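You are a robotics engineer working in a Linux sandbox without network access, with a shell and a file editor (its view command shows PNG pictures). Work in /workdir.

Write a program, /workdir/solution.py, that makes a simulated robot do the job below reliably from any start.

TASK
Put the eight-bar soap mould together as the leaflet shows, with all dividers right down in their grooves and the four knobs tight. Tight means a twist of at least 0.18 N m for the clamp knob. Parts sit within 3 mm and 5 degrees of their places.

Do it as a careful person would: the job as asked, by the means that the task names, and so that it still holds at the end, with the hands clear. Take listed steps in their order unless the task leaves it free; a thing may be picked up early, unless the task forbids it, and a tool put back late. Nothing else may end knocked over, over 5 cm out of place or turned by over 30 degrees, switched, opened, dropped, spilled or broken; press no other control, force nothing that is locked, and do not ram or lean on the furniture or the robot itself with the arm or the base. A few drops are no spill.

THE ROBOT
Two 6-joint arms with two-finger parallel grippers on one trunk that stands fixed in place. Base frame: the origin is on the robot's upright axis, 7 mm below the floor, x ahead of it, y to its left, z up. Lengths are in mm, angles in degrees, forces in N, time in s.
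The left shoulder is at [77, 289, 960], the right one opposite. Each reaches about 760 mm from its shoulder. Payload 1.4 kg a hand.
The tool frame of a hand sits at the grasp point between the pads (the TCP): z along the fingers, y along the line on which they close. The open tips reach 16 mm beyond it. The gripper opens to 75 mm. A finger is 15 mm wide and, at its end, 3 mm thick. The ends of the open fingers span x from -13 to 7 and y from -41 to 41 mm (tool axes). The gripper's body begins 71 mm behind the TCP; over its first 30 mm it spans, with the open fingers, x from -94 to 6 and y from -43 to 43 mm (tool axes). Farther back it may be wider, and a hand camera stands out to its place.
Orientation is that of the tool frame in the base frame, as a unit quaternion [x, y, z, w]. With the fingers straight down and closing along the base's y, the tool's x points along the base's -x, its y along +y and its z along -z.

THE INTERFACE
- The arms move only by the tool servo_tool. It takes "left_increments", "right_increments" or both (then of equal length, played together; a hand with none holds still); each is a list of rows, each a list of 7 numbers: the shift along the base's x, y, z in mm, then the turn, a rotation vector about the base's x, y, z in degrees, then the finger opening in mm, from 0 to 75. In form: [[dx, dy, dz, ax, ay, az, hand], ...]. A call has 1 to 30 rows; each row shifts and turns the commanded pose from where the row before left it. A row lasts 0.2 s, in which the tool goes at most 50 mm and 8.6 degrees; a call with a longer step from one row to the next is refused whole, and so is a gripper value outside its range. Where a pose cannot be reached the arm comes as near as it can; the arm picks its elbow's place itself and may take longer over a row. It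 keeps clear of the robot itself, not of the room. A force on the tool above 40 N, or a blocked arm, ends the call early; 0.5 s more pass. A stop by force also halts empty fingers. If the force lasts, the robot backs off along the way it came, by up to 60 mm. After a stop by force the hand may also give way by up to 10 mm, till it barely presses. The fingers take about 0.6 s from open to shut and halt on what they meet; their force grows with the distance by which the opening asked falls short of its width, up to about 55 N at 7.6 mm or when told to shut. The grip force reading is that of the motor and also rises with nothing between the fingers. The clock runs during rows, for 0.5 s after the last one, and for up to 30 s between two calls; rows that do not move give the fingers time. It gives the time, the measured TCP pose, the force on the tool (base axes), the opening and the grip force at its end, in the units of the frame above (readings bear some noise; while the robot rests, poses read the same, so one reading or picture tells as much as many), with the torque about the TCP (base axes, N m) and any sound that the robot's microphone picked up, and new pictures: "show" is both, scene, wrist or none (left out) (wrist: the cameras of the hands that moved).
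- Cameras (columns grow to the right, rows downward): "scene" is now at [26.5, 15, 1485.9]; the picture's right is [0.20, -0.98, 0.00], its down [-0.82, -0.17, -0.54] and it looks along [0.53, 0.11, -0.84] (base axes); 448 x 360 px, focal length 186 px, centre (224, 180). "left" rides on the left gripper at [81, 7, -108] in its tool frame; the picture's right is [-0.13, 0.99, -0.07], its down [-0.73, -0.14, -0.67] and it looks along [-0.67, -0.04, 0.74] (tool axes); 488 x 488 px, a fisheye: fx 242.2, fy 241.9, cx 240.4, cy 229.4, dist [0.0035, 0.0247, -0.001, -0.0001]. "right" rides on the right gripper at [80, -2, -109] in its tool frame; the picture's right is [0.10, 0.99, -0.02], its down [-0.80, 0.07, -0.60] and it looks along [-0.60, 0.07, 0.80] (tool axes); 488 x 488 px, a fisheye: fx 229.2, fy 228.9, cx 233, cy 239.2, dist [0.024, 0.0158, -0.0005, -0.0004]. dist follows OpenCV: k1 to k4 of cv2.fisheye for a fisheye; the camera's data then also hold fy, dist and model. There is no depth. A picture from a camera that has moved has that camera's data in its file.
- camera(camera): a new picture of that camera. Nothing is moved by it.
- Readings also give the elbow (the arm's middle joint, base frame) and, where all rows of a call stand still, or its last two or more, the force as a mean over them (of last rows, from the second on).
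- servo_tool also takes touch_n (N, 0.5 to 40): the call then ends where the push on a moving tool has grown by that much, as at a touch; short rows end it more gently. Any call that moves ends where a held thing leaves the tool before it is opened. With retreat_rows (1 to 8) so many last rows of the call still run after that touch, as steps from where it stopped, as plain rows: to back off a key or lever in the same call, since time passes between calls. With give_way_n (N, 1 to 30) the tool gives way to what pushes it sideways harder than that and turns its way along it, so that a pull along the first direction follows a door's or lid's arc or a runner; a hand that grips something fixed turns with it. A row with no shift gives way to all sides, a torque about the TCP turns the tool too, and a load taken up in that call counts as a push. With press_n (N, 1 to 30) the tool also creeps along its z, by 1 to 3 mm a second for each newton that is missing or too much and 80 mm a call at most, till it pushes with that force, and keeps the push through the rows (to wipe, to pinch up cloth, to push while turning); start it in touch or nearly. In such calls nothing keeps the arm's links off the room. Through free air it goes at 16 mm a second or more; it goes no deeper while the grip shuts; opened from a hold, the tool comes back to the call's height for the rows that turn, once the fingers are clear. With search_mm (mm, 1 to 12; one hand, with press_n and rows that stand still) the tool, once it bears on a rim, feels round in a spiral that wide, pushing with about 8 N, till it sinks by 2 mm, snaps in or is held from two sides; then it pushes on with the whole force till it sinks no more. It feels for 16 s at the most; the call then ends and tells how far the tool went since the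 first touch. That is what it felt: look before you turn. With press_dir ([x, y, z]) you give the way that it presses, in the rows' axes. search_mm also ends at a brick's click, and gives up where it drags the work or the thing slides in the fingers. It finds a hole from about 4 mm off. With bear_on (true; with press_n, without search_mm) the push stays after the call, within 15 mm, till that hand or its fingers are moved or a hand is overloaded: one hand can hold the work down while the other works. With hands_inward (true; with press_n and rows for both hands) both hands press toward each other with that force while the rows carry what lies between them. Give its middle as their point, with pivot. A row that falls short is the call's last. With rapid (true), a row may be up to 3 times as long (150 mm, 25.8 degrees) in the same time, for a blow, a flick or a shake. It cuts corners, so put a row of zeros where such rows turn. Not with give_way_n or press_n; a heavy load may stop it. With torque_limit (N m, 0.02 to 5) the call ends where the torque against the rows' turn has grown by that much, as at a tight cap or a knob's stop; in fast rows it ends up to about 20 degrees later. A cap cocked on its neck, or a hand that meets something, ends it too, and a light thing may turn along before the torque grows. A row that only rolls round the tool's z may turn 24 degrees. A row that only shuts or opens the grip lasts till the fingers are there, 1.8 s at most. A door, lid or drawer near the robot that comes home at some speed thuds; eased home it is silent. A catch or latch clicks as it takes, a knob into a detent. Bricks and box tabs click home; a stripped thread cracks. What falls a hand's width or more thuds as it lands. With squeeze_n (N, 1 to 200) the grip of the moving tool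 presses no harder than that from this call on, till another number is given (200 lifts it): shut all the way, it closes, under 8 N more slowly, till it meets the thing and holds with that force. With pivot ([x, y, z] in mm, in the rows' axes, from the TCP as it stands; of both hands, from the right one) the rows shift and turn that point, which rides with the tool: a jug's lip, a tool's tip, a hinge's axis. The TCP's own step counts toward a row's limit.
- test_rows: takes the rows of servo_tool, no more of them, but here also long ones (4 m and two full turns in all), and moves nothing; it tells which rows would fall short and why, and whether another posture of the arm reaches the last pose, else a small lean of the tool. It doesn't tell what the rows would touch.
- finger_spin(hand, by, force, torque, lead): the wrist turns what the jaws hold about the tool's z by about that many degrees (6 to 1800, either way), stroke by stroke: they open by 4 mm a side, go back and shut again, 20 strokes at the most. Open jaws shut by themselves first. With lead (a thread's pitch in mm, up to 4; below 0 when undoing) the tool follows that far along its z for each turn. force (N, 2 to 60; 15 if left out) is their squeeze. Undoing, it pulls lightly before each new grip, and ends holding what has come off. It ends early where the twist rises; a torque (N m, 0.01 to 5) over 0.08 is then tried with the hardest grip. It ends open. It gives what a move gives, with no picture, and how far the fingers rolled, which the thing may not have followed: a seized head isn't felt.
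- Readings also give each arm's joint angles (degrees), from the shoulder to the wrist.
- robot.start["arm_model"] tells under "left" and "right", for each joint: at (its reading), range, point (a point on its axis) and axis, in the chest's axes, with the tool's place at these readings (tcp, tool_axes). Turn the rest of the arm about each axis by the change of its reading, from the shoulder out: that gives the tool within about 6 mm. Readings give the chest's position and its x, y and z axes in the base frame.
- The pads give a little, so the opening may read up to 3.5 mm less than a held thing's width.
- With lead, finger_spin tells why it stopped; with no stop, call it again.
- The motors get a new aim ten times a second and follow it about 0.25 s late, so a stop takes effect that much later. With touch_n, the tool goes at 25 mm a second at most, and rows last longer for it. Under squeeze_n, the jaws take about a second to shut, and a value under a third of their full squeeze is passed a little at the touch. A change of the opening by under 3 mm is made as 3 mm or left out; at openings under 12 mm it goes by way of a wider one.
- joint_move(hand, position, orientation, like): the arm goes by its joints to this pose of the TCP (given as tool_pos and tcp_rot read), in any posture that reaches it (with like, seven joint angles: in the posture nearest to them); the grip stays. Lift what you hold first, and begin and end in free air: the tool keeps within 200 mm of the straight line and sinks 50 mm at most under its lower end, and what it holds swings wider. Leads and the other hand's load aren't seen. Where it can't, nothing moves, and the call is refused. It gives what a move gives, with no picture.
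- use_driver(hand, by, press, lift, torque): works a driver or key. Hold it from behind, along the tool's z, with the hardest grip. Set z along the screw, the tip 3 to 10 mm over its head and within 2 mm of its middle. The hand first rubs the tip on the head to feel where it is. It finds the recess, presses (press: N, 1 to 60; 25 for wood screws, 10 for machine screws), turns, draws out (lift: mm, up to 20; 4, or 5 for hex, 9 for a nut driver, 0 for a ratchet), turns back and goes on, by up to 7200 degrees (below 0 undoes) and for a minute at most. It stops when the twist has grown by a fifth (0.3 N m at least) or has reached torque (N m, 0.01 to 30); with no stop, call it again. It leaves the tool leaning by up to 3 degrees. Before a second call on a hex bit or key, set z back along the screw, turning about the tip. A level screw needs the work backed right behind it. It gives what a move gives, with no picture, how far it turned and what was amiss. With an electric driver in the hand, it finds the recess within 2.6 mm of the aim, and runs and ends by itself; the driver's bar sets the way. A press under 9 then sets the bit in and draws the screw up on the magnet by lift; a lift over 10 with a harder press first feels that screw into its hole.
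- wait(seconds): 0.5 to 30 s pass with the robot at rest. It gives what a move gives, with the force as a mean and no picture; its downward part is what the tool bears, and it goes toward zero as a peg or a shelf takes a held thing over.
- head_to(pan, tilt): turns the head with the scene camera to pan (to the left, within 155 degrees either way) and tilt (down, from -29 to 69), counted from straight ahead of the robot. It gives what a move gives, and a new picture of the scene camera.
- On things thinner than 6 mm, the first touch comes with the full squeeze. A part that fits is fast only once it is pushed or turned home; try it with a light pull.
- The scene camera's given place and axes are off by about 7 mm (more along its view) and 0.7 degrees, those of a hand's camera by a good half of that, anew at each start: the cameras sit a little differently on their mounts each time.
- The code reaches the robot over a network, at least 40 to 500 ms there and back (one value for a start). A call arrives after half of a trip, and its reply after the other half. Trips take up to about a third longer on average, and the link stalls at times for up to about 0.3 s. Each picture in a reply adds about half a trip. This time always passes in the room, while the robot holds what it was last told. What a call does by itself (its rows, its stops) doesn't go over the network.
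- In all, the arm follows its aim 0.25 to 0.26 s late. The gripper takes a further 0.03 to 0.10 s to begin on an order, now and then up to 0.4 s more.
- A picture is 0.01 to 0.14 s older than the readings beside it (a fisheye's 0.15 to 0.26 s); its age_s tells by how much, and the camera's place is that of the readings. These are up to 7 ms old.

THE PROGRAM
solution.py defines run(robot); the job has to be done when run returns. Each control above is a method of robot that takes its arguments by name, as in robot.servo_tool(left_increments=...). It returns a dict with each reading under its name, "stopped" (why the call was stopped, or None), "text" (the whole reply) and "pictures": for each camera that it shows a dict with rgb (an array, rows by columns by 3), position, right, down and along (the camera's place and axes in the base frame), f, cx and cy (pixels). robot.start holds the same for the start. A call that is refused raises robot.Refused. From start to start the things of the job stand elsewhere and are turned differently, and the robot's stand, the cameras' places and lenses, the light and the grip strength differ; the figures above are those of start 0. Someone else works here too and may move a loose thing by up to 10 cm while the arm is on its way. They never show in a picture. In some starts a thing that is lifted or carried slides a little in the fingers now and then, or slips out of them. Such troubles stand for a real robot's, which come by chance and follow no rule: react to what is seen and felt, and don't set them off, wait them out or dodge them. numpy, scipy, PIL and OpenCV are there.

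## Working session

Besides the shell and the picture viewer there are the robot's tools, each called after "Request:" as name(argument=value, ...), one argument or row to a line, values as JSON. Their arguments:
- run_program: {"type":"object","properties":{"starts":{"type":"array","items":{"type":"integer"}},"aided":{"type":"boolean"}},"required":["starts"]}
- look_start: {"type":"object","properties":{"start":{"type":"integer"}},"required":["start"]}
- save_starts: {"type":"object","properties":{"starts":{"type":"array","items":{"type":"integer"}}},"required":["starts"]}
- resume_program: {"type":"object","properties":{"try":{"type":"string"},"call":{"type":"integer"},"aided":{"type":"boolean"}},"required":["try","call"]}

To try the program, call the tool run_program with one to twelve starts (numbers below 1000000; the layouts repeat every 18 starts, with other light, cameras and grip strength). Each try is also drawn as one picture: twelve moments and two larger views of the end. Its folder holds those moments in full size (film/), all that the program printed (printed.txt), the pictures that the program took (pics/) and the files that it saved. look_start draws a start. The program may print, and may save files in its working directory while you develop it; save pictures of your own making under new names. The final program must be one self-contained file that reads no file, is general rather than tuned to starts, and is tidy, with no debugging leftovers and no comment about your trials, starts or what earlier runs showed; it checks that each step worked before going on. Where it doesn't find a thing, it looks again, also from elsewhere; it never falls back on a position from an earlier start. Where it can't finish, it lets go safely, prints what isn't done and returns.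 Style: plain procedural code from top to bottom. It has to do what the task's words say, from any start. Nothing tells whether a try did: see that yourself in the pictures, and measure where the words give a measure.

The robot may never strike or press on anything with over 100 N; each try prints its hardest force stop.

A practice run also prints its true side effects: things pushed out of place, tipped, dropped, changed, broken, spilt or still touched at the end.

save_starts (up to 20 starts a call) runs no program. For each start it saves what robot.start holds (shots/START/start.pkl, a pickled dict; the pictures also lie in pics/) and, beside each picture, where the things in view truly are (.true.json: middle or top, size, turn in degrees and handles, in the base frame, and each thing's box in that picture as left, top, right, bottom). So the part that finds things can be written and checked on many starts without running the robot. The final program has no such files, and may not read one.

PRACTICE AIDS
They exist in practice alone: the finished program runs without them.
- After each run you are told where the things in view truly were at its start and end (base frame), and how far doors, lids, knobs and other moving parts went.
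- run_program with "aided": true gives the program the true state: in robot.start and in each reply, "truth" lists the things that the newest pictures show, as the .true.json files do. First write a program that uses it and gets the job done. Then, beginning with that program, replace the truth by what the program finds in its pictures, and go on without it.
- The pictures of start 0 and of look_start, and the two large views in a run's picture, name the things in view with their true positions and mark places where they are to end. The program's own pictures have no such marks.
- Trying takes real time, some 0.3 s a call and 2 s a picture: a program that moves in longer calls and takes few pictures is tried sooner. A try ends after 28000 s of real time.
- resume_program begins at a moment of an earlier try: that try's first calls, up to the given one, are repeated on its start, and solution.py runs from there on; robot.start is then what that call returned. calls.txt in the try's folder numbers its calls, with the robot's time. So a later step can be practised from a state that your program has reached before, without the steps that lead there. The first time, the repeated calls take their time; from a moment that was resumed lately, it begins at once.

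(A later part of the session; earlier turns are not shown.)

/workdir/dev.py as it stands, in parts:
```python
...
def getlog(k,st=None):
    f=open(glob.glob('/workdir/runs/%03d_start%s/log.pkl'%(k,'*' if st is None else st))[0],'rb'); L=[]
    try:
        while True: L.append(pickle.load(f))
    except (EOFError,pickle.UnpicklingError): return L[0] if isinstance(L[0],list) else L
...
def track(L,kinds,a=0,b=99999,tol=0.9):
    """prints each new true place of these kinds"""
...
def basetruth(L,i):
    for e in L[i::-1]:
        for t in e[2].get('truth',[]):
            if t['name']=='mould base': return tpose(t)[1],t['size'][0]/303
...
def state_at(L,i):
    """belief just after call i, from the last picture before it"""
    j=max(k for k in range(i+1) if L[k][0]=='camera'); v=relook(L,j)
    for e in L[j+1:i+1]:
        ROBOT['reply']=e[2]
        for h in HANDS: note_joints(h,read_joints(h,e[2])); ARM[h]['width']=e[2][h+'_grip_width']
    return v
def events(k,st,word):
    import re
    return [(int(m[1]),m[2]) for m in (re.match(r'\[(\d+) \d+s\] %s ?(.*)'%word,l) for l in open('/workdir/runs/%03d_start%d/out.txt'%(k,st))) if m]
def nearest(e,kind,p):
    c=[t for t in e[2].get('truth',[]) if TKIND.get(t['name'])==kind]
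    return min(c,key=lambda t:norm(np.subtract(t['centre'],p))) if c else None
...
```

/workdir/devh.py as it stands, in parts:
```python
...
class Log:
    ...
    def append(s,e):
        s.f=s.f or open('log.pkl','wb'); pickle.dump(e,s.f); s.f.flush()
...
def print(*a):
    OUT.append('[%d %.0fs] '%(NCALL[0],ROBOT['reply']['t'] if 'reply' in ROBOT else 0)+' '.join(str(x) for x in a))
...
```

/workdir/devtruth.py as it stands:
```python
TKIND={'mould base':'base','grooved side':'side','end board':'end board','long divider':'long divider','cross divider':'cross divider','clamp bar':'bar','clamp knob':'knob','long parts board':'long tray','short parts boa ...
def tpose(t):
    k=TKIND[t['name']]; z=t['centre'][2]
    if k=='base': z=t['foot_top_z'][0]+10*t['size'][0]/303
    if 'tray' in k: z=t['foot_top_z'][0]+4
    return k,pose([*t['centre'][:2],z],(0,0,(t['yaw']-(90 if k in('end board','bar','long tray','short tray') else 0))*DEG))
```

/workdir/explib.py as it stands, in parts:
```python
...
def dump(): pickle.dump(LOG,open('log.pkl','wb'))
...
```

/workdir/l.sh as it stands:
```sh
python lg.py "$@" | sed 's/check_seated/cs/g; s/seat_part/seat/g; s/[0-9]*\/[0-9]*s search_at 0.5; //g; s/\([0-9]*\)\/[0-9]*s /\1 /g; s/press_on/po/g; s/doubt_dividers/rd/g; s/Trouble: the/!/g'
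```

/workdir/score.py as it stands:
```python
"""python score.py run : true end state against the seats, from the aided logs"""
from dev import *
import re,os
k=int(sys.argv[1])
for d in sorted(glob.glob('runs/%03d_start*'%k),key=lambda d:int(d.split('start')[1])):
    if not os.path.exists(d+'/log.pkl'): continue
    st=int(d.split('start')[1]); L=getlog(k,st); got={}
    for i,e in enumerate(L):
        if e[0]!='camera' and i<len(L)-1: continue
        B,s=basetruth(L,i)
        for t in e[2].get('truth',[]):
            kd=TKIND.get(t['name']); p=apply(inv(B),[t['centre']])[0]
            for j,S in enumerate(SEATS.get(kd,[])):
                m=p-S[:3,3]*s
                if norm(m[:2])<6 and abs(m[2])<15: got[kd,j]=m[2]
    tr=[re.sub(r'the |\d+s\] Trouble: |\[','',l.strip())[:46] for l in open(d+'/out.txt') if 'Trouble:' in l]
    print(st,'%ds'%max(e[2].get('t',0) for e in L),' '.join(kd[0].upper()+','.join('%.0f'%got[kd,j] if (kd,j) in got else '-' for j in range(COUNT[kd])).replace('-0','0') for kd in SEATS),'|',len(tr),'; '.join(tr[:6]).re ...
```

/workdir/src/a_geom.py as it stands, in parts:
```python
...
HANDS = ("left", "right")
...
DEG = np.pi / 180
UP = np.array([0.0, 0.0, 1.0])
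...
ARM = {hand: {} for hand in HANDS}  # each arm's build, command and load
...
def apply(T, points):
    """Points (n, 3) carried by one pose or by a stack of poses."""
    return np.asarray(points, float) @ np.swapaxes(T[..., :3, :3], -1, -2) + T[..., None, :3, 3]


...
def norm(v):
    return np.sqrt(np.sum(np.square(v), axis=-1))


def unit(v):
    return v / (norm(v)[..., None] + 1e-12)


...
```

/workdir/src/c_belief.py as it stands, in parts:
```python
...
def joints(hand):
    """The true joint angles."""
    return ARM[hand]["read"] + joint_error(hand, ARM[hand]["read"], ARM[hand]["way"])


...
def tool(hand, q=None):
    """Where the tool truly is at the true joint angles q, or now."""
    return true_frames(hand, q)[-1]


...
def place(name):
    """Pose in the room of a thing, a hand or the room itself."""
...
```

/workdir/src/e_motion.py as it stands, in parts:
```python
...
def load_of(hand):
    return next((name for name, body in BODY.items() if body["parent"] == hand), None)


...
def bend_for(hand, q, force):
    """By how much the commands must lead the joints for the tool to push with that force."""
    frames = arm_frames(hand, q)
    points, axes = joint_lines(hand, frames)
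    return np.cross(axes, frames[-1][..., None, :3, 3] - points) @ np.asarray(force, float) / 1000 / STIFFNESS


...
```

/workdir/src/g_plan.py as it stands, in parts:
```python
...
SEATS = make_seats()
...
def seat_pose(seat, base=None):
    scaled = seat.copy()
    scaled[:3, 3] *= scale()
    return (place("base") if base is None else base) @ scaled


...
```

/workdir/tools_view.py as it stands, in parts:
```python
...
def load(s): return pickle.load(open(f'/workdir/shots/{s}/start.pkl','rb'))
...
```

Request:
run_program(
  starts=[70,63,48,88,49,50,54,55,59,62,106,58],
  aided=true,
)

```text
start 70: the program ran to its end; ended at 2833 s after 1300 calls; force stops 0; side effects: none; picture: runs/021_start70/film.png
truly, at the start (base frame, mm): mould base middle [477.0, 84.0, 782.0], turned 173.0 degrees; grooved side middle [506.0, 397.0, 768.0], turned -171.0 degrees; clamp bar middle [510.0, 531.0, 750.0], turned 93.0 degrees; grooved side middle [502.0, 347.0, 768.0], turned -170.0 degrees; clamp bar middle [512.0, 478.0, 750.0], turned 96.0 degrees; long divider middle [514.0, 434.0, 767.0], turned -168.0 degrees; end board middle [505.0, -109.0, 768.0], turned 82.0 degrees; end board middle [499.0, -153.0, 768.0], turned 82.0 degrees; cross divider middle [490.0, -178.0, 767.0], turned 169.0 degrees; cross divider middle [488.0, -260.0, 767.0], turned 165.0 degrees; cross divider middle [478.0, -301.0, 767.0], turned 175.0 degrees; clamp knob middle [377.0, -66.0, 754.0], turned 172.0 degrees; clamp knob middle [383.0, -128.0, 754.0], turned -38.0 degrees; clamp knob middle [343.0, -214.0, 754.0], turned -178.0 degrees; clamp knob middle [357.0, -272.0, 754.0], turned 101.0 degrees; long parts board middle [514.0, 435.0, 748.0], turned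 -87.0 degrees
truly, at the end (base frame, mm): mould base middle [460.0, 61.0, 782.0], turned 172.0 degrees; grooved side middle [447.0, -31.0, 780.0], turned -8.0 degrees; clamp bar middle [590.0, 44.0, 808.0], turned -8.0 degrees; grooved side middle [472.0, 153.0, 780.0], turned 172.0 degrees; clamp bar middle [329.0, 80.0, 808.0], turned -8.0 degrees; long divider middle [459.0, 61.0, 780.0], turned 172.0 degrees; end board middle [345.0, 77.0, 780.0], turned -8.0 degrees; end board middle [574.0, 45.0, 780.0], turned 173.0 degrees; cross divider middle [515.0, 53.0, 780.0], turned -98.0 degrees; cross divider middle [460.0, 61.0, 779.0], turned -97.0 degrees; cross divider middle [404.0, 69.0, 780.0], turned -98.0 degrees; clamp knob middle [342.0, 171.0, 823.0], turned -96.0 degrees; clamp knob middle [317.0, -12.0, 823.0], turned 120.0 degrees; clamp knob middle [602.0, 134.0, 823.0], turned -49.0 degrees; clamp knob middle [577.0, -48.0, 823.0], turned 139.0 degrees; long parts board middle [514.0, 435.0, 748.0], turned -87.0 degrees
[1300 2833s] real 4705 cpu 243

start 63: the program ran to its end; ended at 2431 s after 998 calls; force stops 0; side effects: none; picture: runs/021_start63/film.png
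truly, at the start (base frame, mm): mould base middle [458.0, 121.0, 787.0], turned -178.0 degrees; grooved side middle [447.0, 370.0, 773.0], turned -176.0 degrees; clamp bar middle [424.0, 528.0, 756.0], turned 83.0 degrees; grooved side middle [462.0, 322.0, 773.0], turned -2.0 degrees; clamp bar middle [441.0, 456.0, 756.0], turned 94.0 degrees; long divider middle [444.0, 413.0, 773.0], turned -176.0 degrees; end board middle [516.0, -100.0, 773.0], turned 98.0 degrees; end board middle [522.0, -143.0, 773.0], turned 98.0 degrees; cross divider middle [528.0, -186.0, 773.0], turned -157.0 degrees; cross divider middle [535.0, -229.0, 773.0], turned -172.0 degrees; cross divider middle [541.0, -254.0, 773.0], turned -170.0 degrees; clamp knob middle [388.0, -134.0, 760.0], turned 146.0 degrees; clamp knob middle [404.0, -183.0, 760.0], turned -137.0 degrees; clamp knob middle [418.0, -225.0, 760.0], turned -145.0 degrees; clamp knob middle [402.0, -271.0, 760.0], turned -12.0 degrees; long parts board middle [444.0, 414.0, 755.0], turned -86.0 degrees
truly, at the end (base frame, mm): mould base middle [436.0, 137.0, 787.0], turned -180.0 degrees; grooved side middle [434.0, 227.0, 785.0], turned -180.0 degrees; clamp bar middle [563.0, 138.0, 813.0], turned 0.0 degrees; grooved side middle [436.0, 47.0, 785.0], turned 0.0 degrees; clamp bar middle [307.0, 136.0, 813.0], turned 0.0 degrees; long divider middle [435.0, 137.0, 785.0], turned -180.0 degrees; end board middle [322.0, 136.0, 785.0], turned 1.0 degrees; end board middle [548.0, 138.0, 785.0], turned -179.0 degrees; cross divider middle [381.0, 136.0, 785.0], turned -89.0 degrees; cross divider middle [435.0, 137.0, 785.0], turned -90.0 degrees; cross divider middle [490.0, 137.0, 785.0], turned -89.0 degrees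; clamp knob middle [308.0, 46.0, 827.0], turned 16.0 degrees; clamp knob middle [307.0, 226.0, 827.0], turned 107.0 degrees; clamp knob middle [564.0, 48.0, 827.0], turned 70.0 degrees; clamp knob middle [563.0, 228.0, 827.0], turned -163.0 degrees; long parts board middle [444.0, 414.0, 755.0], turned -86.0 degrees
[998 2431s] real 4185 cpu 135

start 48: the program ran to its end; ended at 2480 s after 1090 calls; force stops 0; side effects: none; picture: runs/021_start48/film.png
truly, at the start (base frame, mm): mould base middle [464.0, 158.0, 791.0], turned -89.0 degrees; grooved side middle [454.0, 408.0, 778.0], turned -177.0 degrees; clamp bar middle [455.0, 549.0, 762.0], turned 85.0 degrees; grooved side middle [456.0, 367.0, 778.0], turned -177.0 degrees; clamp bar middle [428.0, 483.0, 762.0], turned 92.0 degrees; long divider middle [452.0, 449.0, 778.0], turned -177.0 degrees; end board middle [456.0, -103.0, 778.0], turned 82.0 degrees; end board middle [450.0, -143.0, 778.0], turned 82.0 degrees; cross divider middle [440.0, -198.0, 778.0], turned 172.0 degrees; cross divider middle [438.0, -224.0, 778.0], turned 172.0 degrees; cross divider middle [449.0, -254.0, 778.0], turned -8.0 degrees; clamp knob middle [292.0, -32.0, 758.0], turned -25.0 degrees; clamp knob middle [292.0, -93.0, 758.0], turned -83.0 degrees; clamp knob middle [312.0, -145.0, 766.0], turned -136.0 degrees; clamp knob middle [275.0, -261.0, 759.0], turned 5.0 degrees; long parts board middle [452.0, 450.0, 761.0], turned -87.0 degrees
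truly, at the end (base frame, mm): mould base middle [415.0, 179.0, 791.0], turned -91.0 degrees; grooved side middle [500.0, 177.0, 790.0], turned 89.0 degrees; clamp bar middle [412.0, 58.0, 816.0], turned 89.0 degrees; grooved side middle [329.0, 181.0, 790.0], turned -91.0 degrees; clamp bar middle [417.0, 300.0, 816.0], turned 89.0 degrees; long divider middle [415.0, 179.0, 789.0], turned -91.0 degrees; end board middle [417.0, 286.0, 790.0], turned -91.0 degrees; end board middle [413.0, 72.0, 790.0], turned 89.0 degrees; cross divider middle [414.0, 128.0, 789.0], turned 179.0 degrees; cross divider middle [415.0, 179.0, 789.0], turned 179.0 degrees; cross divider middle [416.0, 230.0, 789.0], turned 179.0 degrees; clamp knob middle [327.0, 59.0, 829.0], turned 136.0 degrees; clamp knob middle [332.0, 302.0, 829.0], turned 130.0 degrees; clamp knob middle [497.0, 56.0, 829.0], turned -143.0 degrees; clamp knob middle [502.0, 298.0, 829.0], turned 35.0 degrees; long parts board middle [452.0, 450.0, 761.0], turned -87.0 degrees
[1090 2480s] real 4252 cpu 171

start 88: the program ran to its end; ended at 2513 s after 1022 calls; force stops 0; side effects: none; picture: runs/021_start88/film.png
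truly, at the start (base frame, mm): mould base middle [477.0, 84.0, 782.0], turned 173.0 degrees; grooved side middle [506.0, 397.0, 768.0], turned -171.0 degrees; clamp bar middle [510.0, 531.0, 750.0], turned 93.0 degrees; grooved side middle [502.0, 347.0, 768.0], turned -170.0 degrees; clamp bar middle [512.0, 478.0, 750.0], turned 96.0 degrees; long divider middle [514.0, 434.0, 767.0], turned -168.0 degrees; end board middle [505.0, -109.0, 768.0], turned 82.0 degrees; end board middle [499.0, -153.0, 768.0], turned 82.0 degrees; cross divider middle [490.0, -178.0, 767.0], turned 169.0 degrees; cross divider middle [488.0, -260.0, 767.0], turned 165.0 degrees; cross divider middle [478.0, -301.0, 767.0], turned 175.0 degrees; clamp knob middle [377.0, -66.0, 754.0], turned 172.0 degrees; clamp knob middle [383.0, -128.0, 754.0], turned -38.0 degrees; clamp knob middle [343.0, -215.0, 754.0], turned -178.0 degrees; clamp knob middle [357.0, -272.0, 754.0], turned 101.0 degrees; short parts board middle [462.0, -191.0, 748.0], turned -98.0 degrees
truly, at the end (base frame, mm): mould base middle [464.0, 62.0, 782.0], turned 173.0 degrees; grooved side middle [476.0, 154.0, 780.0], turned 173.0 degrees; clamp bar middle [593.0, 45.0, 808.0], turned -7.0 degrees; grooved side middle [452.0, -30.0, 780.0], turned -7.0 degrees; clamp bar middle [334.0, 78.0, 808.0], turned -7.0 degrees; long divider middle [464.0, 63.0, 780.0], turned 173.0 degrees; end board middle [349.0, 77.0, 780.0], turned -8.0 degrees; end board middle [578.0, 48.0, 780.0], turned 172.0 degrees; cross divider middle [519.0, 56.0, 781.0], turned -98.0 degrees; cross divider middle [409.0, 70.0, 780.0], turned -98.0 degrees; cross divider middle [464.0, 63.0, 781.0], turned -98.0 degrees; clamp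 knob middle [345.0, 170.0, 823.0], turned 53.0 degrees; clamp knob middle [322.0, -12.0, 823.0], turned 33.0 degrees; clamp knob middle [606.0, 137.0, 823.0], turned 155.0 degrees; clamp knob middle [582.0, -46.0, 823.0], turned 162.0 degrees; long parts board middle [514.0, 435.0, 748.0], turned -87.0 degrees
[1022 2513s] real 4452 cpu 140

start 49: the program ran to its end; ended at 4200 s after 1890 calls; force stops 0; side effects: none; picture: runs/021_start49/film.png
truly, at the start (base frame, mm): mould base middle [365.0, 227.0, 773.0], turned -70.0 degrees; grooved side middle [317.0, 477.0, 760.0], turned -162.0 degrees; clamp bar middle [226.0, 614.0, 741.0], turned 114.0 degrees; grooved side middle [331.0, 415.0, 760.0], turned -164.0 degrees; clamp bar middle [277.0, 539.0, 744.0], turned 105.0 degrees; long divider middle [302.0, 501.0, 760.0], turned -165.0 degrees; end board middle [434.0, 24.0, 760.0], turned 102.0 degrees; end board middle [426.0, -47.0, 760.0], turned 105.0 degrees; cross divider middle [444.0, -71.0, 760.0], turned -163.0 degrees; cross divider middle [447.0, -124.0, 760.0], turned -165.0 degrees; cross divider middle [458.0, -163.0, 760.0], turned -148.0 degrees; clamp knob middle [316.0, -39.0, 748.0], turned 110.0 degrees; clamp knob middle [319.0, -82.0, 748.0], turned -176.0 degrees; clamp knob middle [327.0, -131.0, 748.0], turned -126.0 degrees; clamp knob middle [283.0, -200.0, 740.0], turned 5.0 degrees; soap mould leaflet middle [630.0, 239.0, 865.0], turned -76.0 degrees
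truly, at the end (base frame, mm): mould base middle [364.0, 226.0, 773.0], turned -70.0 degrees; grooved side middle [442.0, 255.0, 772.0], turned 110.0 degrees; clamp bar middle [325.0, 338.0, 797.0], turned 110.0 degrees; grooved side middle [285.0, 198.0, 772.0], turned -70.0 degrees; clamp bar middle [404.0, 116.0, 797.0], turned 110.0 degrees; long divider middle [364.0, 227.0, 771.0], turned 110.0 degrees; end board middle [399.0, 129.0, 772.0], turned 110.0 degrees; end board middle [330.0, 325.0, 772.0], turned -70.0 degrees; cross divider middle [381.0, 179.0, 771.0], turned -160.0 degrees; cross divider middle [364.0, 227.0, 772.0], turned -161.0 degrees; cross divider middle [347.0, 274.0, 771.0], turned -160.0 degrees; clamp knob middle [481.0, 143.0, 810.0], turned 107.0 degrees; clamp knob middle [402.0, 365.0, 810.0], turned -103.0 degrees; clamp knob middle [325.0, 87.0, 810.0], turned 112.0 degrees; long parts board middle [302.0, 502.0, 743.0], turned -75.0 degrees
[0]: raise KeyboardInterrupt
                             ^^^^^^^^^^^^^^^^^^^^^^^
KeyboardInterrupt

[1890 4197s] real 6438 cpu 520

start 50: the program ran to its end; ended at 2323 s after 987 calls; force stops 0; side effects: none; picture: runs/021_start50/film.png
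truly, at the start (base frame, mm): mould base middle [470.0, 133.0, 781.0], turned -109.0 degrees; grooved side middle [427.0, 404.0, 767.0], turned 173.0 degrees; clamp bar middle [477.0, 545.0, 750.0], turned -111.0 degrees; grooved side middle [439.0, 354.0, 767.0], turned 169.0 degrees; clamp bar middle [464.0, 479.0, 750.0], turned 79.0 degrees; long divider middle [456.0, 438.0, 767.0], turned 169.0 degrees; end board middle [515.0, -115.0, 767.0], turned 85.0 degrees; end board middle [512.0, -157.0, 767.0], turned 85.0 degrees; cross divider middle [508.0, -200.0, 767.0], turned 175.0 degrees; cross divider middle [496.0, -252.0, 767.0], turned 176.0 degrees; cross divider middle [500.0, -284.0, 767.0], turned 175.0 degrees; clamp knob middle [403.0, -94.0, 754.0], turned 92.0 degrees; clamp knob middle [373.0, -164.0, 754.0], turned -154.0 degrees; clamp knob middle [343.0, -213.0, 749.0], turned -59.0 degrees; clamp knob middle [373.0, -250.0, 754.0], turned -174.0 degrees; long parts board middle [456.0, 439.0, 749.0], turned -101.0 degrees
truly, at the end (base frame, mm): mould base middle [432.0, 133.0, 781.0], turned -109.0 degrees; grooved side middle [516.0, 105.0, 779.0], turned 71.0 degrees; clamp bar middle [471.0, 252.0, 806.0], turned -109.0 degrees; grooved side middle [348.0, 162.0, 779.0], turned -109.0 degrees; clamp bar middle [391.0, 14.0, 806.0], turned 72.0 degrees; long divider middle [432.0, 133.0, 779.0], turned 71.0 degrees; end board middle [468.0, 238.0, 779.0], turned -109.0 degrees; end board middle [397.0, 28.0, 779.0], turned 71.0 degrees; cross divider middle [415.0, 82.0, 779.0], turned 161.0 degrees; cross divider middle [450.0, 184.0, 779.0], turned -19.0 degrees; cross divider middle [432.0, 133.0, 779.0], turned -19.0 degrees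; clamp knob middle [308.0, 42.0, 820.0], turned -94.0 degrees; clamp knob middle [389.0, 280.0, 820.0], turned 88.0 degrees; clamp knob middle [475.0, -14.0, 820.0], turned 68.0 degrees; clamp knob middle [555.0, 224.0, 820.0], turned -23.0 degrees; long parts board middle [456.0, 439.0, 749.0], turned -101.0 degrees
[987 2323s] real 4010 cpu 150

start 54: the program ran to its end; ended at 2224 s after 859 calls; force stops 0; side effects: none; picture: runs/021_start54/film.png
truly, at the start (base frame, mm): mould base middle [423.0, 66.0, 791.0], turned -88.0 degrees; grooved side middle [404.0, 344.0, 777.0], turned -162.0 degrees; clamp bar middle [396.0, 487.0, 760.0], turned -73.0 degrees; grooved side middle [418.0, 302.0, 777.0], turned -162.0 degrees; clamp bar middle [377.0, 426.0, 760.0], turned -77.0 degrees; long divider middle [391.0, 385.0, 777.0], turned -162.0 degrees; end board middle [476.0, -158.0, 777.0], turned 98.0 degrees; end board middle [482.0, -201.0, 777.0], turned 98.0 degrees; cross divider middle [490.0, -259.0, 777.0], turned -175.0 degrees; cross divider middle [495.0, -287.0, 777.0], turned -172.0 degrees; cross divider middle [488.0, -318.0, 777.0], turned -169.0 degrees; clamp knob middle [308.0, -156.0, 757.0], turned 25.0 degrees; clamp knob middle [369.0, -229.0, 764.0], turned -92.0 degrees; clamp knob middle [373.0, -281.0, 764.0], turned 162.0 degrees; clamp knob middle [357.0, -353.0, 764.0], turned -157.0 degrees; long parts board middle [390.0, 386.0, 759.0], turned -72.0 degrees
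truly, at the end (base frame, mm): mould base middle [421.0, 66.0, 791.0], turned -89.0 degrees; grooved side middle [512.0, 68.0, 789.0], turned 91.0 degrees; clamp bar middle [418.0, 195.0, 817.0], turned -89.0 degrees; grooved side middle [331.0, 63.0, 789.0], turned -89.0 degrees; clamp bar middle [424.0, -62.0, 817.0], turned -88.0 degrees; long divider middle [422.0, 66.0, 789.0], turned 91.0 degrees; end board middle [419.0, 179.0, 790.0], turned -88.0 degrees; end board middle [425.0, -47.0, 790.0], turned 92.0 degrees; cross divider middle [420.0, 120.0, 789.0], turned -179.0 degrees; cross divider middle [422.0, 66.0, 789.0], turned -178.0 degrees; cross divider middle [423.0, 11.0, 789.0], turned -178.0 degrees; clamp knob middle [335.0, -65.0, 831.0], turned -135.0 degrees; clamp knob middle [515.0, -60.0, 831.0], turned 3.0 degrees; clamp knob middle [508.0, 196.0, 831.0], turned 18.0 degrees; clamp knob middle [328.0, 192.0, 831.0], turned 7.0 degrees; long parts board middle [390.0, 386.0, 759.0], turned -72.0 degrees
[859 2224s] real 3626 cpu 141

start 55: the program ran to its end; ended at 2136 s after 856 calls; force stops 0; side effects: none; picture: runs/021_start55/film.png
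truly, at the start (base frame, mm): mould base middle [430.0, 41.0, 787.0], turned 76.0 degrees; grooved side middle [566.0, 286.0, 774.0], turned -1.0 degrees; clamp bar middle [538.0, 446.0, 757.0], turned 97.0 degrees; grooved side middle [529.0, 243.0, 774.0], turned -179.0 degrees; clamp bar middle [520.0, 375.0, 757.0], turned 90.0 degrees; long divider middle [536.0, 337.0, 774.0], turned 178.0 degrees; end board middle [504.0, -187.0, 774.0], turned 80.0 degrees; end board middle [497.0, -228.0, 774.0], turned -101.0 degrees; cross divider middle [467.0, -261.0, 774.0], turned 154.0 degrees; cross divider middle [483.0, -311.0, 774.0], turned 170.0 degrees; cross divider middle [487.0, -338.0, 774.0], turned 169.0 degrees; clamp knob middle [376.0, -161.0, 761.0], turned 126.0 degrees; clamp knob middle [352.0, -195.0, 761.0], turned -55.0 degrees; clamp knob middle [359.0, -283.0, 761.0], turned 73.0 degrees; clamp knob middle [266.0, -326.0, 753.0], turned -42.0 degrees; short parts board middle [461.0, -264.0, 756.0], turned -100.0 degrees
truly, at the end (base frame, mm): mould base middle [429.0, 43.0, 787.0], turned 77.0 degrees; grooved side middle [343.0, 62.0, 786.0], turned -103.0 degrees; clamp bar middle [401.0, -78.0, 813.0], turned 77.0 degrees; grooved side middle [514.0, 24.0, 786.0], turned 77.0 degrees; clamp bar middle [456.0, 164.0, 813.0], turned 77.0 degrees; long divider middle [429.0, 44.0, 785.0], turned 77.0 degrees; end board middle [405.0, -63.0, 786.0], turned 77.0 degrees; end board middle [454.0, 150.0, 786.0], turned -103.0 degrees; cross divider middle [418.0, -8.0, 785.0], turned 167.0 degrees; cross divider middle [441.0, 95.0, 785.0], turned 168.0 degrees; cross divider middle [429.0, 44.0, 786.0], turned 168.0 degrees; clamp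 knob middle [371.0, 183.0, 826.0], turned 84.0 degrees; clamp knob middle [316.0, -59.0, 826.0], turned -79.0 degrees; clamp knob middle [486.0, -97.0, 826.0], turned 48.0 degrees; short parts board middle [462.0, -263.0, 756.0], turned -99.0 degrees; long parts board middle [536.0, 338.0, 756.0], turned -92.0 degrees
[856 2136s] real 3626 cpu 134

start 59: the program ran to its end; ended at 2273 s after 1012 calls; force stops 0; side effects: none; picture: runs/021_start59/film.png
truly, at the start (base frame, mm): mould base middle [471.0, 150.0, 774.0], turned -91.0 degrees; grooved side middle [441.0, 413.0, 761.0], turned 169.0 degrees; clamp bar middle [404.0, 575.0, 743.0], turned -106.0 degrees; grooved side middle [440.0, 364.0, 761.0], turned 166.0 degrees; clamp bar middle [444.0, 504.0, 743.0], turned 85.0 degrees; long divider middle [449.0, 455.0, 760.0], turned 169.0 degrees; end board middle [490.0, -78.0, 761.0], turned 93.0 degrees; end board middle [552.0, -27.0, 753.0], turned -89.0 degrees; cross divider middle [508.0, -144.0, 760.0], turned -170.0 degrees; cross divider middle [497.0, -206.0, 760.0], turned -177.0 degrees; cross divider middle [500.0, -248.0, 760.0], turned -177.0 degrees; clamp knob middle [346.0, -98.0, 747.0], turned 36.0 degrees; clamp knob middle [438.0, -123.0, 747.0], turned 136.0 degrees; clamp knob middle [348.0, -143.0, 747.0], turned -5.0 degrees; clamp knob middle [381.0, -281.0, 747.0], turned -120.0 degrees; long parts board middle [449.0, 456.0, 742.0], turned -101.0 degrees
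truly, at the end (base frame, mm): mould base middle [426.0, 171.0, 774.0], turned -94.0 degrees; grooved side middle [338.0, 177.0, 772.0], turned -94.0 degrees; clamp bar middle [435.0, 296.0, 799.0], turned -94.0 degrees; grooved side middle [515.0, 165.0, 772.0], turned 86.0 degrees; clamp bar middle [417.0, 46.0, 799.0], turned 86.0 degrees; long divider middle [427.0, 171.0, 772.0], turned 86.0 degrees; end board middle [419.0, 60.0, 772.0], turned 86.0 degrees; end board middle [435.0, 281.0, 772.0], turned -94.0 degrees; cross divider middle [423.0, 118.0, 772.0], turned 176.0 degrees; cross divider middle [427.0, 171.0, 772.0], turned 176.0 degrees; cross divider middle [431.0, 224.0, 772.0], turned -4.0 degrees; clamp knob middle [329.0, 52.0, 813.0], turned 142.0 degrees; clamp knob middle [523.0, 289.0, 813.0], turned -155.0 degrees; clamp knob middle [348.0, 302.0, 813.0], turned -79.0 degrees; clamp knob middle [505.0, 39.0, 813.0], turned -46.0 degrees; long parts board middle [449.0, 456.0, 742.0], turned -101.0 degrees
[1012 2272s] real 4001 cpu 159

start 62: the program ran to its end; ended at 2088 s after 935 calls; force stops 0; side effects: none; picture: runs/021_start62/film.png
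truly, at the start (base frame, mm): mould base middle [511.0, 107.0, 786.0], turned -98.0 degrees; grooved side middle [493.0, 386.0, 772.0], turned 172.0 degrees; clamp bar middle [510.0, 535.0, 754.0], turned 91.0 degrees; grooved side middle [487.0, 342.0, 772.0], turned 172.0 degrees; clamp bar middle [518.0, 467.0, 754.0], turned 79.0 degrees; long divider middle [499.0, 429.0, 772.0], turned 172.0 degrees; end board middle [469.0, -104.0, 772.0], turned 81.0 degrees; end board middle [462.0, -147.0, 772.0], turned 81.0 degrees; cross divider middle [455.0, -191.0, 772.0], turned 171.0 degrees; cross divider middle [449.0, -234.0, 772.0], turned 171.0 degrees; cross divider middle [442.0, -278.0, 772.0], turned -24.0 degrees; clamp knob middle [313.0, -77.0, 759.0], turned 120.0 degrees; clamp knob middle [340.0, -117.0, 759.0], turned -86.0 degrees; clamp knob middle [304.0, -217.0, 759.0], turned -164.0 degrees; clamp knob middle [303.0, -260.0, 759.0], turned 107.0 degrees; short parts board middle [425.0, -185.0, 753.0], turned -99.0 degrees
truly, at the end (base frame, mm): mould base middle [439.0, 100.0, 786.0], turned -93.0 degrees; grooved side middle [347.0, 106.0, 785.0], turned -93.0 degrees; clamp bar middle [431.0, -30.0, 813.0], turned 87.0 degrees; grooved side middle [530.0, 96.0, 785.0], turned 87.0 degrees; clamp bar middle [446.0, 230.0, 813.0], turned 87.0 degrees; long divider middle [440.0, 101.0, 784.0], turned 87.0 degrees; end board middle [446.0, 215.0, 785.0], turned -93.0 degrees; end board middle [433.0, -13.0, 785.0], turned 87.0 degrees; cross divider middle [436.0, 46.0, 784.0], turned 176.0 degrees; cross divider middle [440.0, 101.0, 784.0], turned 177.0 degrees; cross divider middle [443.0, 156.0, 784.0], turned -3.0 degrees;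 clamp knob middle [355.0, 235.0, 827.0], turned 8.0 degrees; clamp knob middle [341.0, -24.0, 827.0], turned 157.0 degrees; clamp knob middle [537.0, 225.0, 827.0], turned 92.0 degrees; clamp knob middle [523.0, -34.0, 827.0], turned -104.0 degrees; long parts board middle [500.0, 430.0, 753.0], turned -98.0 degrees
[935 2088s] real 3726 cpu 141

start 106: the program ran to its end; ended at 2628 s after 1195 calls; force stops 0; side effects: none; picture: runs/021_start106/film.png
truly, at the start (base frame, mm): mould base middle [477.0, 84.0, 782.0], turned 173.0 degrees; grooved side middle [506.0, 397.0, 768.0], turned -171.0 degrees; clamp bar middle [510.0, 531.0, 750.0], turned 93.0 degrees; grooved side middle [502.0, 347.0, 768.0], turned -170.0 degrees; clamp bar middle [512.0, 478.0, 750.0], turned 96.0 degrees; long divider middle [514.0, 434.0, 767.0], turned -168.0 degrees; end board middle [505.0, -109.0, 768.0], turned 82.0 degrees; end board middle [499.0, -153.0, 768.0], turned 82.0 degrees; cross divider middle [490.0, -178.0, 767.0], turned 169.0 degrees; cross divider middle [488.0, -260.0, 767.0], turned 165.0 degrees; cross divider middle [478.0, -301.0, 767.0], turned 175.0 degrees; clamp knob middle [377.0, -66.0, 754.0], turned 172.0 degrees; clamp knob middle [383.0, -128.0, 754.0], turned -38.0 degrees; clamp knob middle [343.0, -215.0, 754.0], turned -178.0 degrees; clamp knob middle [357.0, -272.0, 754.0], turned 101.0 degrees; short parts board middle [462.0, -191.0, 748.0], turned -98.0 degrees
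truly, at the end (base frame, mm): mould base middle [469.0, 60.0, 782.0], turned 171.0 degrees; grooved side middle [484.0, 151.0, 780.0], turned 171.0 degrees; clamp bar middle [600.0, 40.0, 808.0], turned 171.0 degrees; grooved side middle [455.0, -32.0, 780.0], turned -9.0 degrees; clamp bar middle [339.0, 81.0, 808.0], turned -9.0 degrees; long divider middle [469.0, 60.0, 780.0], turned 171.0 degrees; end board middle [583.0, 41.0, 780.0], turned 171.0 degrees; end board middle [356.0, 78.0, 780.0], turned -9.0 degrees; cross divider middle [414.0, 68.0, 780.0], turned -99.0 degrees; cross divider middle [525.0, 51.0, 780.0], turned -99.0 degrees; cross divider middle [469.0, 60.0, 779.0], turned -99.0 degrees; clamp knob middle [354.0, 171.0, 823.0], turned 67.0 degrees; clamp knob middle [325.0, -10.0, 823.0], turned 31.0 degrees; clamp knob middle [613.0, 130.0, 823.0], turned -122.0 degrees; clamp knob middle [584.0, -52.0, 823.0], turned -176.0 degrees; long parts board middle [514.0, 435.0, 748.0], turned -87.0 degrees
[1195 2628s] real 4645 cpu 194

start 58: the program ran to its end; ended at 2327 s after 953 calls; force stops 0; side effects: none; picture: runs/021_start58/film.png
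truly, at the start (base frame, mm): mould base middle [456.0, -63.0, 780.0], turned -114.0 degrees; grooved side middle [485.0, 214.0, 766.0], turned 167.0 degrees; clamp bar middle [499.0, 360.0, 749.0], turned 77.0 degrees; grooved side middle [474.0, 173.0, 766.0], turned 166.0 degrees; clamp bar middle [505.0, 297.0, 749.0], turned 76.0 degrees; long divider middle [495.0, 256.0, 766.0], turned 166.0 degrees; end board middle [416.0, -276.0, 766.0], turned 87.0 degrees; end board middle [400.0, -336.0, 766.0], turned 85.0 degrees; cross divider middle [404.0, -367.0, 766.0], turned 173.0 degrees; cross divider middle [393.0, -421.0, 766.0], turned 175.0 degrees; cross divider middle [376.0, -438.0, 766.0], turned 173.0 degrees; clamp knob middle [280.0, -284.0, 753.0], turned 31.0 degrees; clamp knob middle [265.0, -326.0, 753.0], turned -117.0 degrees; clamp knob middle [259.0, -397.0, 753.0], turned -115.0 degrees; clamp knob middle [240.0, -460.0, 753.0], turned -13.0 degrees; short parts board middle [367.0, -375.0, 748.0], turned -95.0 degrees
truly, at the end (base frame, mm): mould base middle [418.0, -52.0, 780.0], turned -102.0 degrees; grooved side middle [505.0, -71.0, 778.0], turned 78.0 degrees; clamp bar middle [394.0, -176.0, 805.0], turned 78.0 degrees; grooved side middle [331.0, -35.0, 778.0], turned -102.0 degrees; clamp bar middle [444.0, 71.0, 805.0], turned 78.0 degrees; long divider middle [418.0, -52.0, 778.0], turned 78.0 degrees; end board middle [441.0, 56.0, 778.0], turned -102.0 degrees; end board middle [396.0, -162.0, 778.0], turned 78.0 degrees; cross divider middle [429.0, 0.0, 778.0], turned 168.0 degrees; cross divider middle [418.0, -53.0, 778.0], turned 169.0 degrees; cross divider middle [407.0, -105.0, 778.0], turned 168.0 degrees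; clamp knob middle [306.0, -158.0, 819.0], turned -157.0 degrees; clamp knob middle [531.0, 53.0, 819.0], turned -53.0 degrees; clamp knob middle [358.0, 89.0, 819.0], turned -52.0 degrees; clamp knob middle [479.0, -194.0, 819.0], turned 155.0 degrees; short parts board middle [367.0, -376.0, 748.0], turned -95.0 degrees
[953 2327s] real 3943 cpu 165
```

```bash
cd /workdir && python score.py 021 2>&1 | cut -c1-230; ./l.sh 021 49 450 2000 | sed 's/[0-9]* inspect_load .; //g; s/[0-9]* bear_on_tip . K.; /./g' | cut -c1-2600; python -c "
from dev import *
L=getlog(21,49)
track(L,['knob'],tol=6)
" | cut -c1-2500
```

```text
48 2480s S1,1 E1,1 L0 C0,0,0 B1,1 K1,1,1,1 | 1 933 knob 4 does not sit in fingers as it shoul
49 4200s S1,1 E1,1 L0 C0,1,0 B1,1 K-,1,1,1 | 7 166 end board 2 slipped out of fingers; 904 fingers did not close on knob; 916 knob 3 is not in its seat; 1114 no knob is to be seen; 1317 no knob is to be seen; 1518 no knob is to be
50 2322s S0,0 E0,0 L1 C1,1,1 B0,0 K1,1,1,1 | 1 625 knob gone
54 2223s S0,0 E1,1 L0 C0,0,0 B0,0 K0,0,0,0 | 1 190 end board 2 slipped out of fingers
55 2136s S1,1 E1,1 L0 C0,1,0 B1,1 K1,1,1,1 | 1 556 knob gone
58 2326s S0,0 E0,0 L0 C0,0,0 B0,0 K0,0,0,0 | 1 325 fingers did not close on X 1
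59 2272s S0,0 E0,0 L1 C1,1,1 B1,1 K1,1,1,1 | 1 513 bar 2 slipped out of fingers
62 2088s S1,1 E1,1 L0 C0,0,0 B1,1 K1,1,1,1 | 0 
63 2430s S0,0 E0,0 L1 C1,1,1 B1,1 K1,1,1,1 | 0 
70 2832s S1,1 E1,1 L1 C1,0,1 B0,0 K1,1,1,1 | 7 194 side 2 slipped out of fingers; 397 fingers did not close on X 1; 523 X gone; 626 X gone; 647 fingers did not close on X 3; 770 bar 2 slipped out of fingers
88 2513s S1,1 E1,1 L1 C2,2,1 B0,0 K1,1,1,1 | 1 840 fingers did not get round knob 4
106 2627s S1,1 E1,1 L1 C1,0,1 B0,0 K1,1,1,1 | 1 299 end board 1 slipped out of fingers
; 458 seat l B2; 468 inspect_load l 1.5; 477 cs B2; 478 rd 1.0; 478 search_for knob; 521 take K1 l; 531 seat l K1; 537 dab_on l K1 3.0; .539 start_thread l K1; 544 tighten K1; 603 rd 1.0; 603 cs L; 604 po L 0.5 12.0; 614 cs X1; 617 take K2 l; 628 seat l K2; 634 dab_on l K2 3.0; .636 start_thread l K2; 641 tighten K2; 701 rd 1.0; 701 cs X1; 704 po X1 -0.1 12.0; 714 cs X3; 717 po X3 -0.1 12.0; 727 take K4 l; 737 seat l K4; 743 dab_on l K4 3.0; .745 start_thread l K4; 750 tighten K4; 814 rd 1.0; 814 take K3 l; 828 seat l K3; 833 dab_on l K3 3.0; ......851 dab_on l K3 4.2; ......867 dab_on l K3 2.0; ......883 dab_on l K3 3.6; ...890 start_thread l K3 !!#892heard: thud']; 894 tighten K3; 904 ! fingers did not close on the knob; 908 tighten K3; 916 ! K3 is not in its seat; 918 search_for knob; 1114 Trouble: no Kis to be seen; 1116 search_for knob; 1317 Trouble: no Kis to be seen; 1319 search_for knob; 1518 Trouble: no Kis to be seen; 1520 search_for knob; 1720 Trouble: no Kis to be seen; 1722 search_for knob; 1890 real 6438 cpu 520
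#0 knob [316. -39. 748.] [740.0, 756.0] 110; #0 knob [319. -82. 748.] [740.0, 756.0] -176; #0 knob [ 327. -131.  748.] [740.0, 756.0] -126; #0 knob [ 283. -200.  740.] [732.0, 749.0] 5; #531 knob [312. -38. 805.] [797.0, 814.0] 109; #533 knob [484. 149. 870.] [862.0, 879.0] 6; #536 knob [485. 146. 833.] [824.0, 842.0] 5; #546 knob [483. 145. 815.] [807.0, 824.0] -43; #595 knob [482. 143. 810.] [802.0, 819.0] 113; #628 knob [ 324. -131.  805.] [797.0, 814.0] -126; #630 knob [327.  86. 869.] [860.0, 878.0] 10; #633 knob [324.  85. 828.] [819.0, 837.0] 9; #643 knob [325.  87. 815.] [807.0, 824.0] -116; #690 knob [325.  87. 810.] [802.0, 819.0] -179; #737 knob [318. -80. 803.] [794.0, 811.0] -176; #739 knob [399. 362. 868.] [858.0, 878.0] 156; #742 knob [401. 367. 828.] [818.0, 838.0] 155; #752 knob [401. 365. 815.] [807.0, 824.0] 108; #805 knob [402. 365. 810.] [802.0, 819.0] -97; #828 knob [ 283. -200.  799.] [790.0, 807.0] 5; #830 knob [243. 310. 870.] [862.0, 879.0] -176; #833 knob [244. 308. 831.] [822.0, 840.0] -177; #898 knob [180.  73.  60.] [40.0, 80.0] -33; 
```

```bash
cd /workdir && cat > t_dab.py <<'E'
from dev import *
k=int(sys.argv[1])
for arg in sys.argv[2:]:
    st,a,b=map(int,arg.split(',')); L=getlog(k,st)
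    for i in range(a,b):
        if L[i][0]!='servo_tool': continue
        state_at(L,i); h=[h for h in HANDS if load_of(h)]
        if not h: continue
        h=h[0]; n=load_of(h); r=L[i][2]; B,s=basetruth(L,i); t=nearest(L[i],'knob',np.array(r[h+'_tool_pos']))
        if not t or h+'_increments' not in L[i][1]: continue
        S=min((apply(B,[x[:3,3]*s])[0] for x in SEATS['knob']),key=lambda p:norm(p-t['centre'])); T=tool(h)
        bel=place(n)[:3,3]-min((seat_pose(x)[:3,3] for x in SEATS['knob']),key=lambda p:norm(p-t['centre']))
        print(i,len(L[i][1][h+'_increments']),'true',(t['centre']-S).round().astype(int),'t%d'%t['tilt'],'bel',bel.round().astype(int),'l%d'%(np.arccos(-T[2,2])/DEG),'w%.1f'%ARM[h]['width'],np.round(r[h+'_force']).astype(int),(joints(h)/DEG).round().astype(int) if i<a+3 else '')
E
python t_dab.py 21 49,829,893
```

```text
829 27 true [-2  1 61] t2 bel [ 1  2 60] l22 w27.3 [ 1 -1  0] [ -4 -22  55 -42  21  68]
831 8 true [-4  0 21] t2 bel [-3  0 20] l21 w27.3 [0 1 1] [ -4 -16  61 -53  20  67]
832 11 true [-1 -1 22] t2 bel [ 0  0 20] l21 w27.3 [ 0 -1  0] 
834 30 true [-4 -1 14] t2 bel [-4  1 12] l21 w27.3 [-1  0  5] 
835 17 true [-3  0 14] t2 bel [-2  1 11] l21 w27.3 [-1 -2 14] 
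836 30 true [-5 -4 14] t2 bel [-4 -3 12] l21 w27.3 [0 0 4] 
837 17 true [-3 -2 14] t1 bel [-2 -1 11] l22 w27.3 [-2 -2 13] 
838 30 true [-5 -2 14] t2 bel [-4 -1 12] l21 w27.3 [-1  0  4] 
839 17 true [-4 -2 14] t1 bel [-3  0 12] l22 w27.3 [-3 -1 14] 
840 30 true [-1 -5 14] t2 bel [ 0 -3 12] l21 w27.3 [1 0 4] 
841 17 true [ 0 -4 14] t1 bel [ 1 -2 11] l22 w27.3 [-2  0 14] 
842 30 true [-4  2 14] t1 bel [-3  3 12] l21 w27.3 [-1  0  8] 
843 17 true [-2  4 14] t1 bel [ 0  5 11] l22 w27.3 [-2  0 12] 
844 30 true [-15  -7   9] t3 bel [-13  -5   7] l20 w27.3 [ 1 -1  0] 
845 17 true [-14  -6   3] t1 bel [-14  -5   2] l21 w27.3 [1 0 0] 
846 6 true [-1  0 23] t2 bel [ 1  1 21] l22 w27.3 [ 0  1 -2] 
848 11 true [-1  0 22] t3 bel [ 1  1 20] l20 w27.3 [-1  0  0] 
850 11 true [ 0  0 21] t3 bel [ 2  1 20] l20 w27.3 [1 0 0] 
851 11 true [-2  0 20] t3 bel [ 0  0 19] l20 w27.3 [-1  1  0] 
852 30 true [-6  0 14] t3 bel [-4  0 12] l20 w27.3 [2 1 5] 
853 17 true [-5  0 14] t2 bel [-3  0 11] l20 w27.3 [-3  0 13] 
854 30 true [-15  -6   9] t4 bel [-13  -6   7] l19 w27.3 [ 2  0 -1] 
855 17 true [-15  -7   4] t2 bel [-14  -6   2] l20 w27.3 [-1  0  0] 
856 30 true [-15  -4  10] t4 bel [-12  -3   8] l19 w27.3 [ 0 -2  0] 
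857 17 true [-13  -3   8] t2 bel [-11  -2   6] l20 w27.3 [-2  0  8] 
858 30 true [-3 -4 14] t2 bel [-1 -4 12] l20 w27.3 [-1  0  4] 
859 17 true [-2 -3 14] t2 bel [ 0 -3 11] l20 w27.3 [-2  0 15] 
860 30 true [-4  4 14] t2 bel [-2  3 11] l20 w27.3 [-2  1  8] 
861 17 true [-3  5 14] t1 bel [-1  4 11] l20 w27.3 [-2 -1 15] 
862 30 true [-18  -9   8] t3 bel [-15  -8   6] l19 w27.3 [-1 -1 -1] 
863 6 true [-2  3 24] t2 bel [ 0  3 22] l20 w27.3 [ 0 -1 -1] 
865 11 true [-3 -1 22] t3 bel [-1  1 20] l19 w27.3 [ 1 -1 -1] 
867 11 true [-2 -1 20] t3 bel [-1  0 18] l19 w27.3 [0 0 0] 
868 30 true [-5 -3 14] t3 bel [-4 -1 12] l19 w27.3 [-1 -1  2] 
869 17 true [-2 -1 14] t2 bel [-1  0 11] l20 w27.3 [-2 -1 12] 
870 30 true [-5 -3 14] t2 bel [-3 -2 11] l20 w27.3 [1 0 4] 
871 17 true [-4 -2 14] t2 bel [-2 -1 11] l20 w27.3 [-2 -1 14] 
872 30 true [-15  -4   9] t3 bel [-13  -3   7] l19 w27.3 [0 1 0] 
873 17 true [-11  -3   8] t2 bel [-10  -2   6] l20 w27.3 [-1  0  5] 
874 30 true [-3 -5 14] t3 bel [-2 -5 12] l19 w27.3 [0 0 4] 
875 17 true [-2 -5 14] t2 bel [-1 -3 11] l20 w27.3 [-1  0 13] 
876 30 true [-5  2 14] t2 bel [-3  2 12] l19 w27.3 [1 0 4] 
877 17 true [-4  2 14] t2 bel [-2  3 11] l20 w27.3 [-3  0 14] 
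878 30 true [-14  -6  10] t3 bel [-12  -4   8] l19 w27.3 [0 0 0] 
879 17 true [-11  -5   8] t2 bel [-9 -4  6] l20 w27.3 [-1  0  4] 
880 6 true [-3  0 22] t3 bel [ 0  1 21] l19 w27.3 [-1  0 -1] 
882 11 true [-1 -1 22] t3 bel [ 0  0 20] l19 w27.3 [-2  0  0] 
884 30 true [-5 -1 14] t3 bel [-4 -1 12] l19 w27.3 [1 0 4] 
885 17 true [-4  0 14] t2 bel [-3  1 11] l19 w27.3 [-4  0 15] 
886 30 true [-6 -4 14] t3 bel [-5 -3 11] l18 w27.3 [-1  0  5] 
887 17 true [-5 -3 14] t2 bel [-3 -3 11] l19 w27.3 [-2  0 14] 
888 30 true [-13  -2  10] t3 bel [-11  -1   8] l18 w27.3 [ 0 -1  1] 
889 17 true [-11  -2   8] t2 bel [-9 -1  6] l19 w27.3 [-1  0  9] 
890 9 true [-14  -2   8] t2 bel [-12  -2   6] l19 w27.3 [2 0 2] 
891 2 true [-14  -2   8] t2 bel [-12  -1   6] l19 w27.3 [ 2 -1  2] 
892 2 true [ 1 -1  1] t0 bel [-170  -55    8] l19 w37.4 [ 2 -1  0] 
```

```bash
cd /workdir && cat > t_dab2.py <<'E'
from dev import *
k=int(sys.argv[1]); rows=[]
for d in sorted(glob.glob('runs/%03d_start*'%k)):
    st=int(d[14:]); L=getlog(k,st); firsts=[i for i,_ in events(k,st,'dab_on')]
    for i,s in events(k,st,'bear_on_tip'):
        h=s.split()[0]; rec=dict(st=st,i=i,first=i in firsts,steps=[])
        for j in range(i+1,i+4):
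            if L[j][0]!='servo_tool' or h+'_increments' not in L[j][1]: break
            m=len(L[j][1][h+'_increments'])
            if j>i+1 and m not in (17,9): break
            state_at(L,j); n=load_of(h); r=L[j][2]; B,sc=basetruth(L,j); t=nearest(L[j],'knob',np.array(r[h+'_tool_pos']))
            if not t or not n: break
            x=min(SEATS['knob'],key=lambda x:norm(seat_pose(x)[:3,3]-place(n)[:3,3]))
            S=min((apply(B,[x[:3,3]*sc])[0] for x in SEATS['knob']),key=lambda p:norm(p-t['centre'])); T=tool(h); q=joints(h)
            C=np.array([(tool(h,q+bend_for(h,q,f))-T)[:3,3] for f in np.eye(3)])
            rec.update(T=T,C=C,q=q,sc=sc,h=h); rec['steps'].append((m,t['centre']-S,place(n)[:3,3]-seat_pose(x)[:3,3]))
            if m==9: break
        if rec['steps']: rows.append(rec)
pickle.dump(rows,open('tmp/dab%d.pkl'%k,'wb'))
E
(python t_dab2.py 20 & python t_dab2.py 21; wait); cat > t_dab3.py <<'E'
from dev import *
R=sum([pickle.load(open('tmp/dab%s.pkl'%k,'rb')) for k in sys.argv[1:]],[])
cap=lambda s: norm(s[1][:2])<4.5 and s[1][2]<9
runs=[];n=0
for r in R:
    n+=1
    if cap(r['steps'][-1]): runs.append(n); n=0
print('dabs per knob',np.bincount(runs))
T=[r for r in R if r['steps'][-1][0]==9]
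print('captured believed aside',np.sort([norm(r['steps'][-2][2][:2]) for r in T if cap(r['steps'][-1])])[::-1][:25].round(1))
print('captured believed depth',np.percentile([14*r['sc']-r['steps'][-2][2][2] for r in T if cap(r['steps'][-1])],[0,5,50,95,100]))
print('captured tug',np.sort([norm((r['steps'][-1][2]-r['steps'][-2][2])[:2]) for r in T if cap(r['steps'][-1])])[::-1][:12].round(1))
print('sunk beside: believed aside',np.sort([norm(s[2][:2]) for r in R for s in r['steps'] if s[0]!=9 and not cap(s) and 14*r['sc']-s[2][2]>4.5]).round(1))
for r in R:
    if r['first'] and not cap(r['steps'][-1]):
        ah=unit(np.cross(r['T'][:3,1],UP)); F=np.array([ah,np.cross(UP,ah),UP])
        print(r['st'],r['i'],'lean %d'%(np.arcsin(r['T'][:3,2]@ah)/DEG),'soft %.1f'%r['C'][2,2],*[(F@s[1]).round().astype(int).tolist()+(F@s[2]).round().astype(int).tolist() for s in r['steps']])
E
python t_dab3.py 20 21
```

```text
dabs per knob [ 0 76  3  1  2  2  0  0  0  0  0  0  0  0  0  0  0  0  0  0  0  0  1]
captured believed aside [3.7 3.4 3.1 2.6 2.6 2.5 2.5 2.4 2.3 2.3 2.2 2.1 2.  1.9 1.9 1.9 1.8 1.8 1.8 1.7 1.7 1.7 1.7 1.6 1.6]
captured believed depth [5.1  5.97 7.17 8.69 9.17]
captured tug [2.7 2.3 2.2 2.2 1.9 1.8 1.6 1.5 1.5 1.5 1.5 1.4]
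sunk beside: believed aside [ 0.6  1.6  3.1  9.5 10.2 10.6 11.4 11.5 12.5 12.8 13.  14.  14.3 14.4 14.9 17.3]
71 659 lean -23 soft 2.5 [2, 2, 13, 4, 2, 11] [2, 2, 13, 4, 3, 10]
48 959 lean 32 soft 4.4 [-7, 2, 14, -3, 0, 12] [-3, 5, 14, 1, 3, 12]
49 833 lean 21 soft 1.0 [-2, 3, 14, -1, 3, 12] [-1, 2, 14, 0, 2, 11]
49 851 lean 20 soft 1.0 [-2, 5, 14, -2, 4, 12] [-2, 4, 14, -1, 3, 11]
49 867 lean 20 soft 1.0 [-5, 3, 14, -3, 3, 12] [-2, 1, 14, -1, 1, 11]
49 883 lean 19 soft 1.0 [-3, 4, 14, -2, 3, 12] [-2, 3, 14, -1, 3, 11]
54 683 lean 33 soft 5.9 [-6, 3, 14, -5, 1, 14] [1, 3, 14, 1, 2, 14]
55 481 lean 0 soft 2.0 [2, -1, 14, 3, 0, 14] [2, -1, 14, 3, -1, 14]
55 758 lean 32 soft 4.7 [-7, 1, 14, -5, -1, 12] [-3, 3, 14, -1, 1, 12]
59 584 lean 2 soft 2.1 [-2, -3, 14, 0, 0, 13] [-1, -2, 14, 1, 0, 13]
62 857 lean 24 soft 4.0 [-5, -3, 15, -2, -1, 13] [-1, -5, 15, 1, -3, 12]
88 729 lean 33 soft 6.2 [-9, 1, 15, -6, 1, 12] [-4, -2, 15, -1, 0, 12]
```

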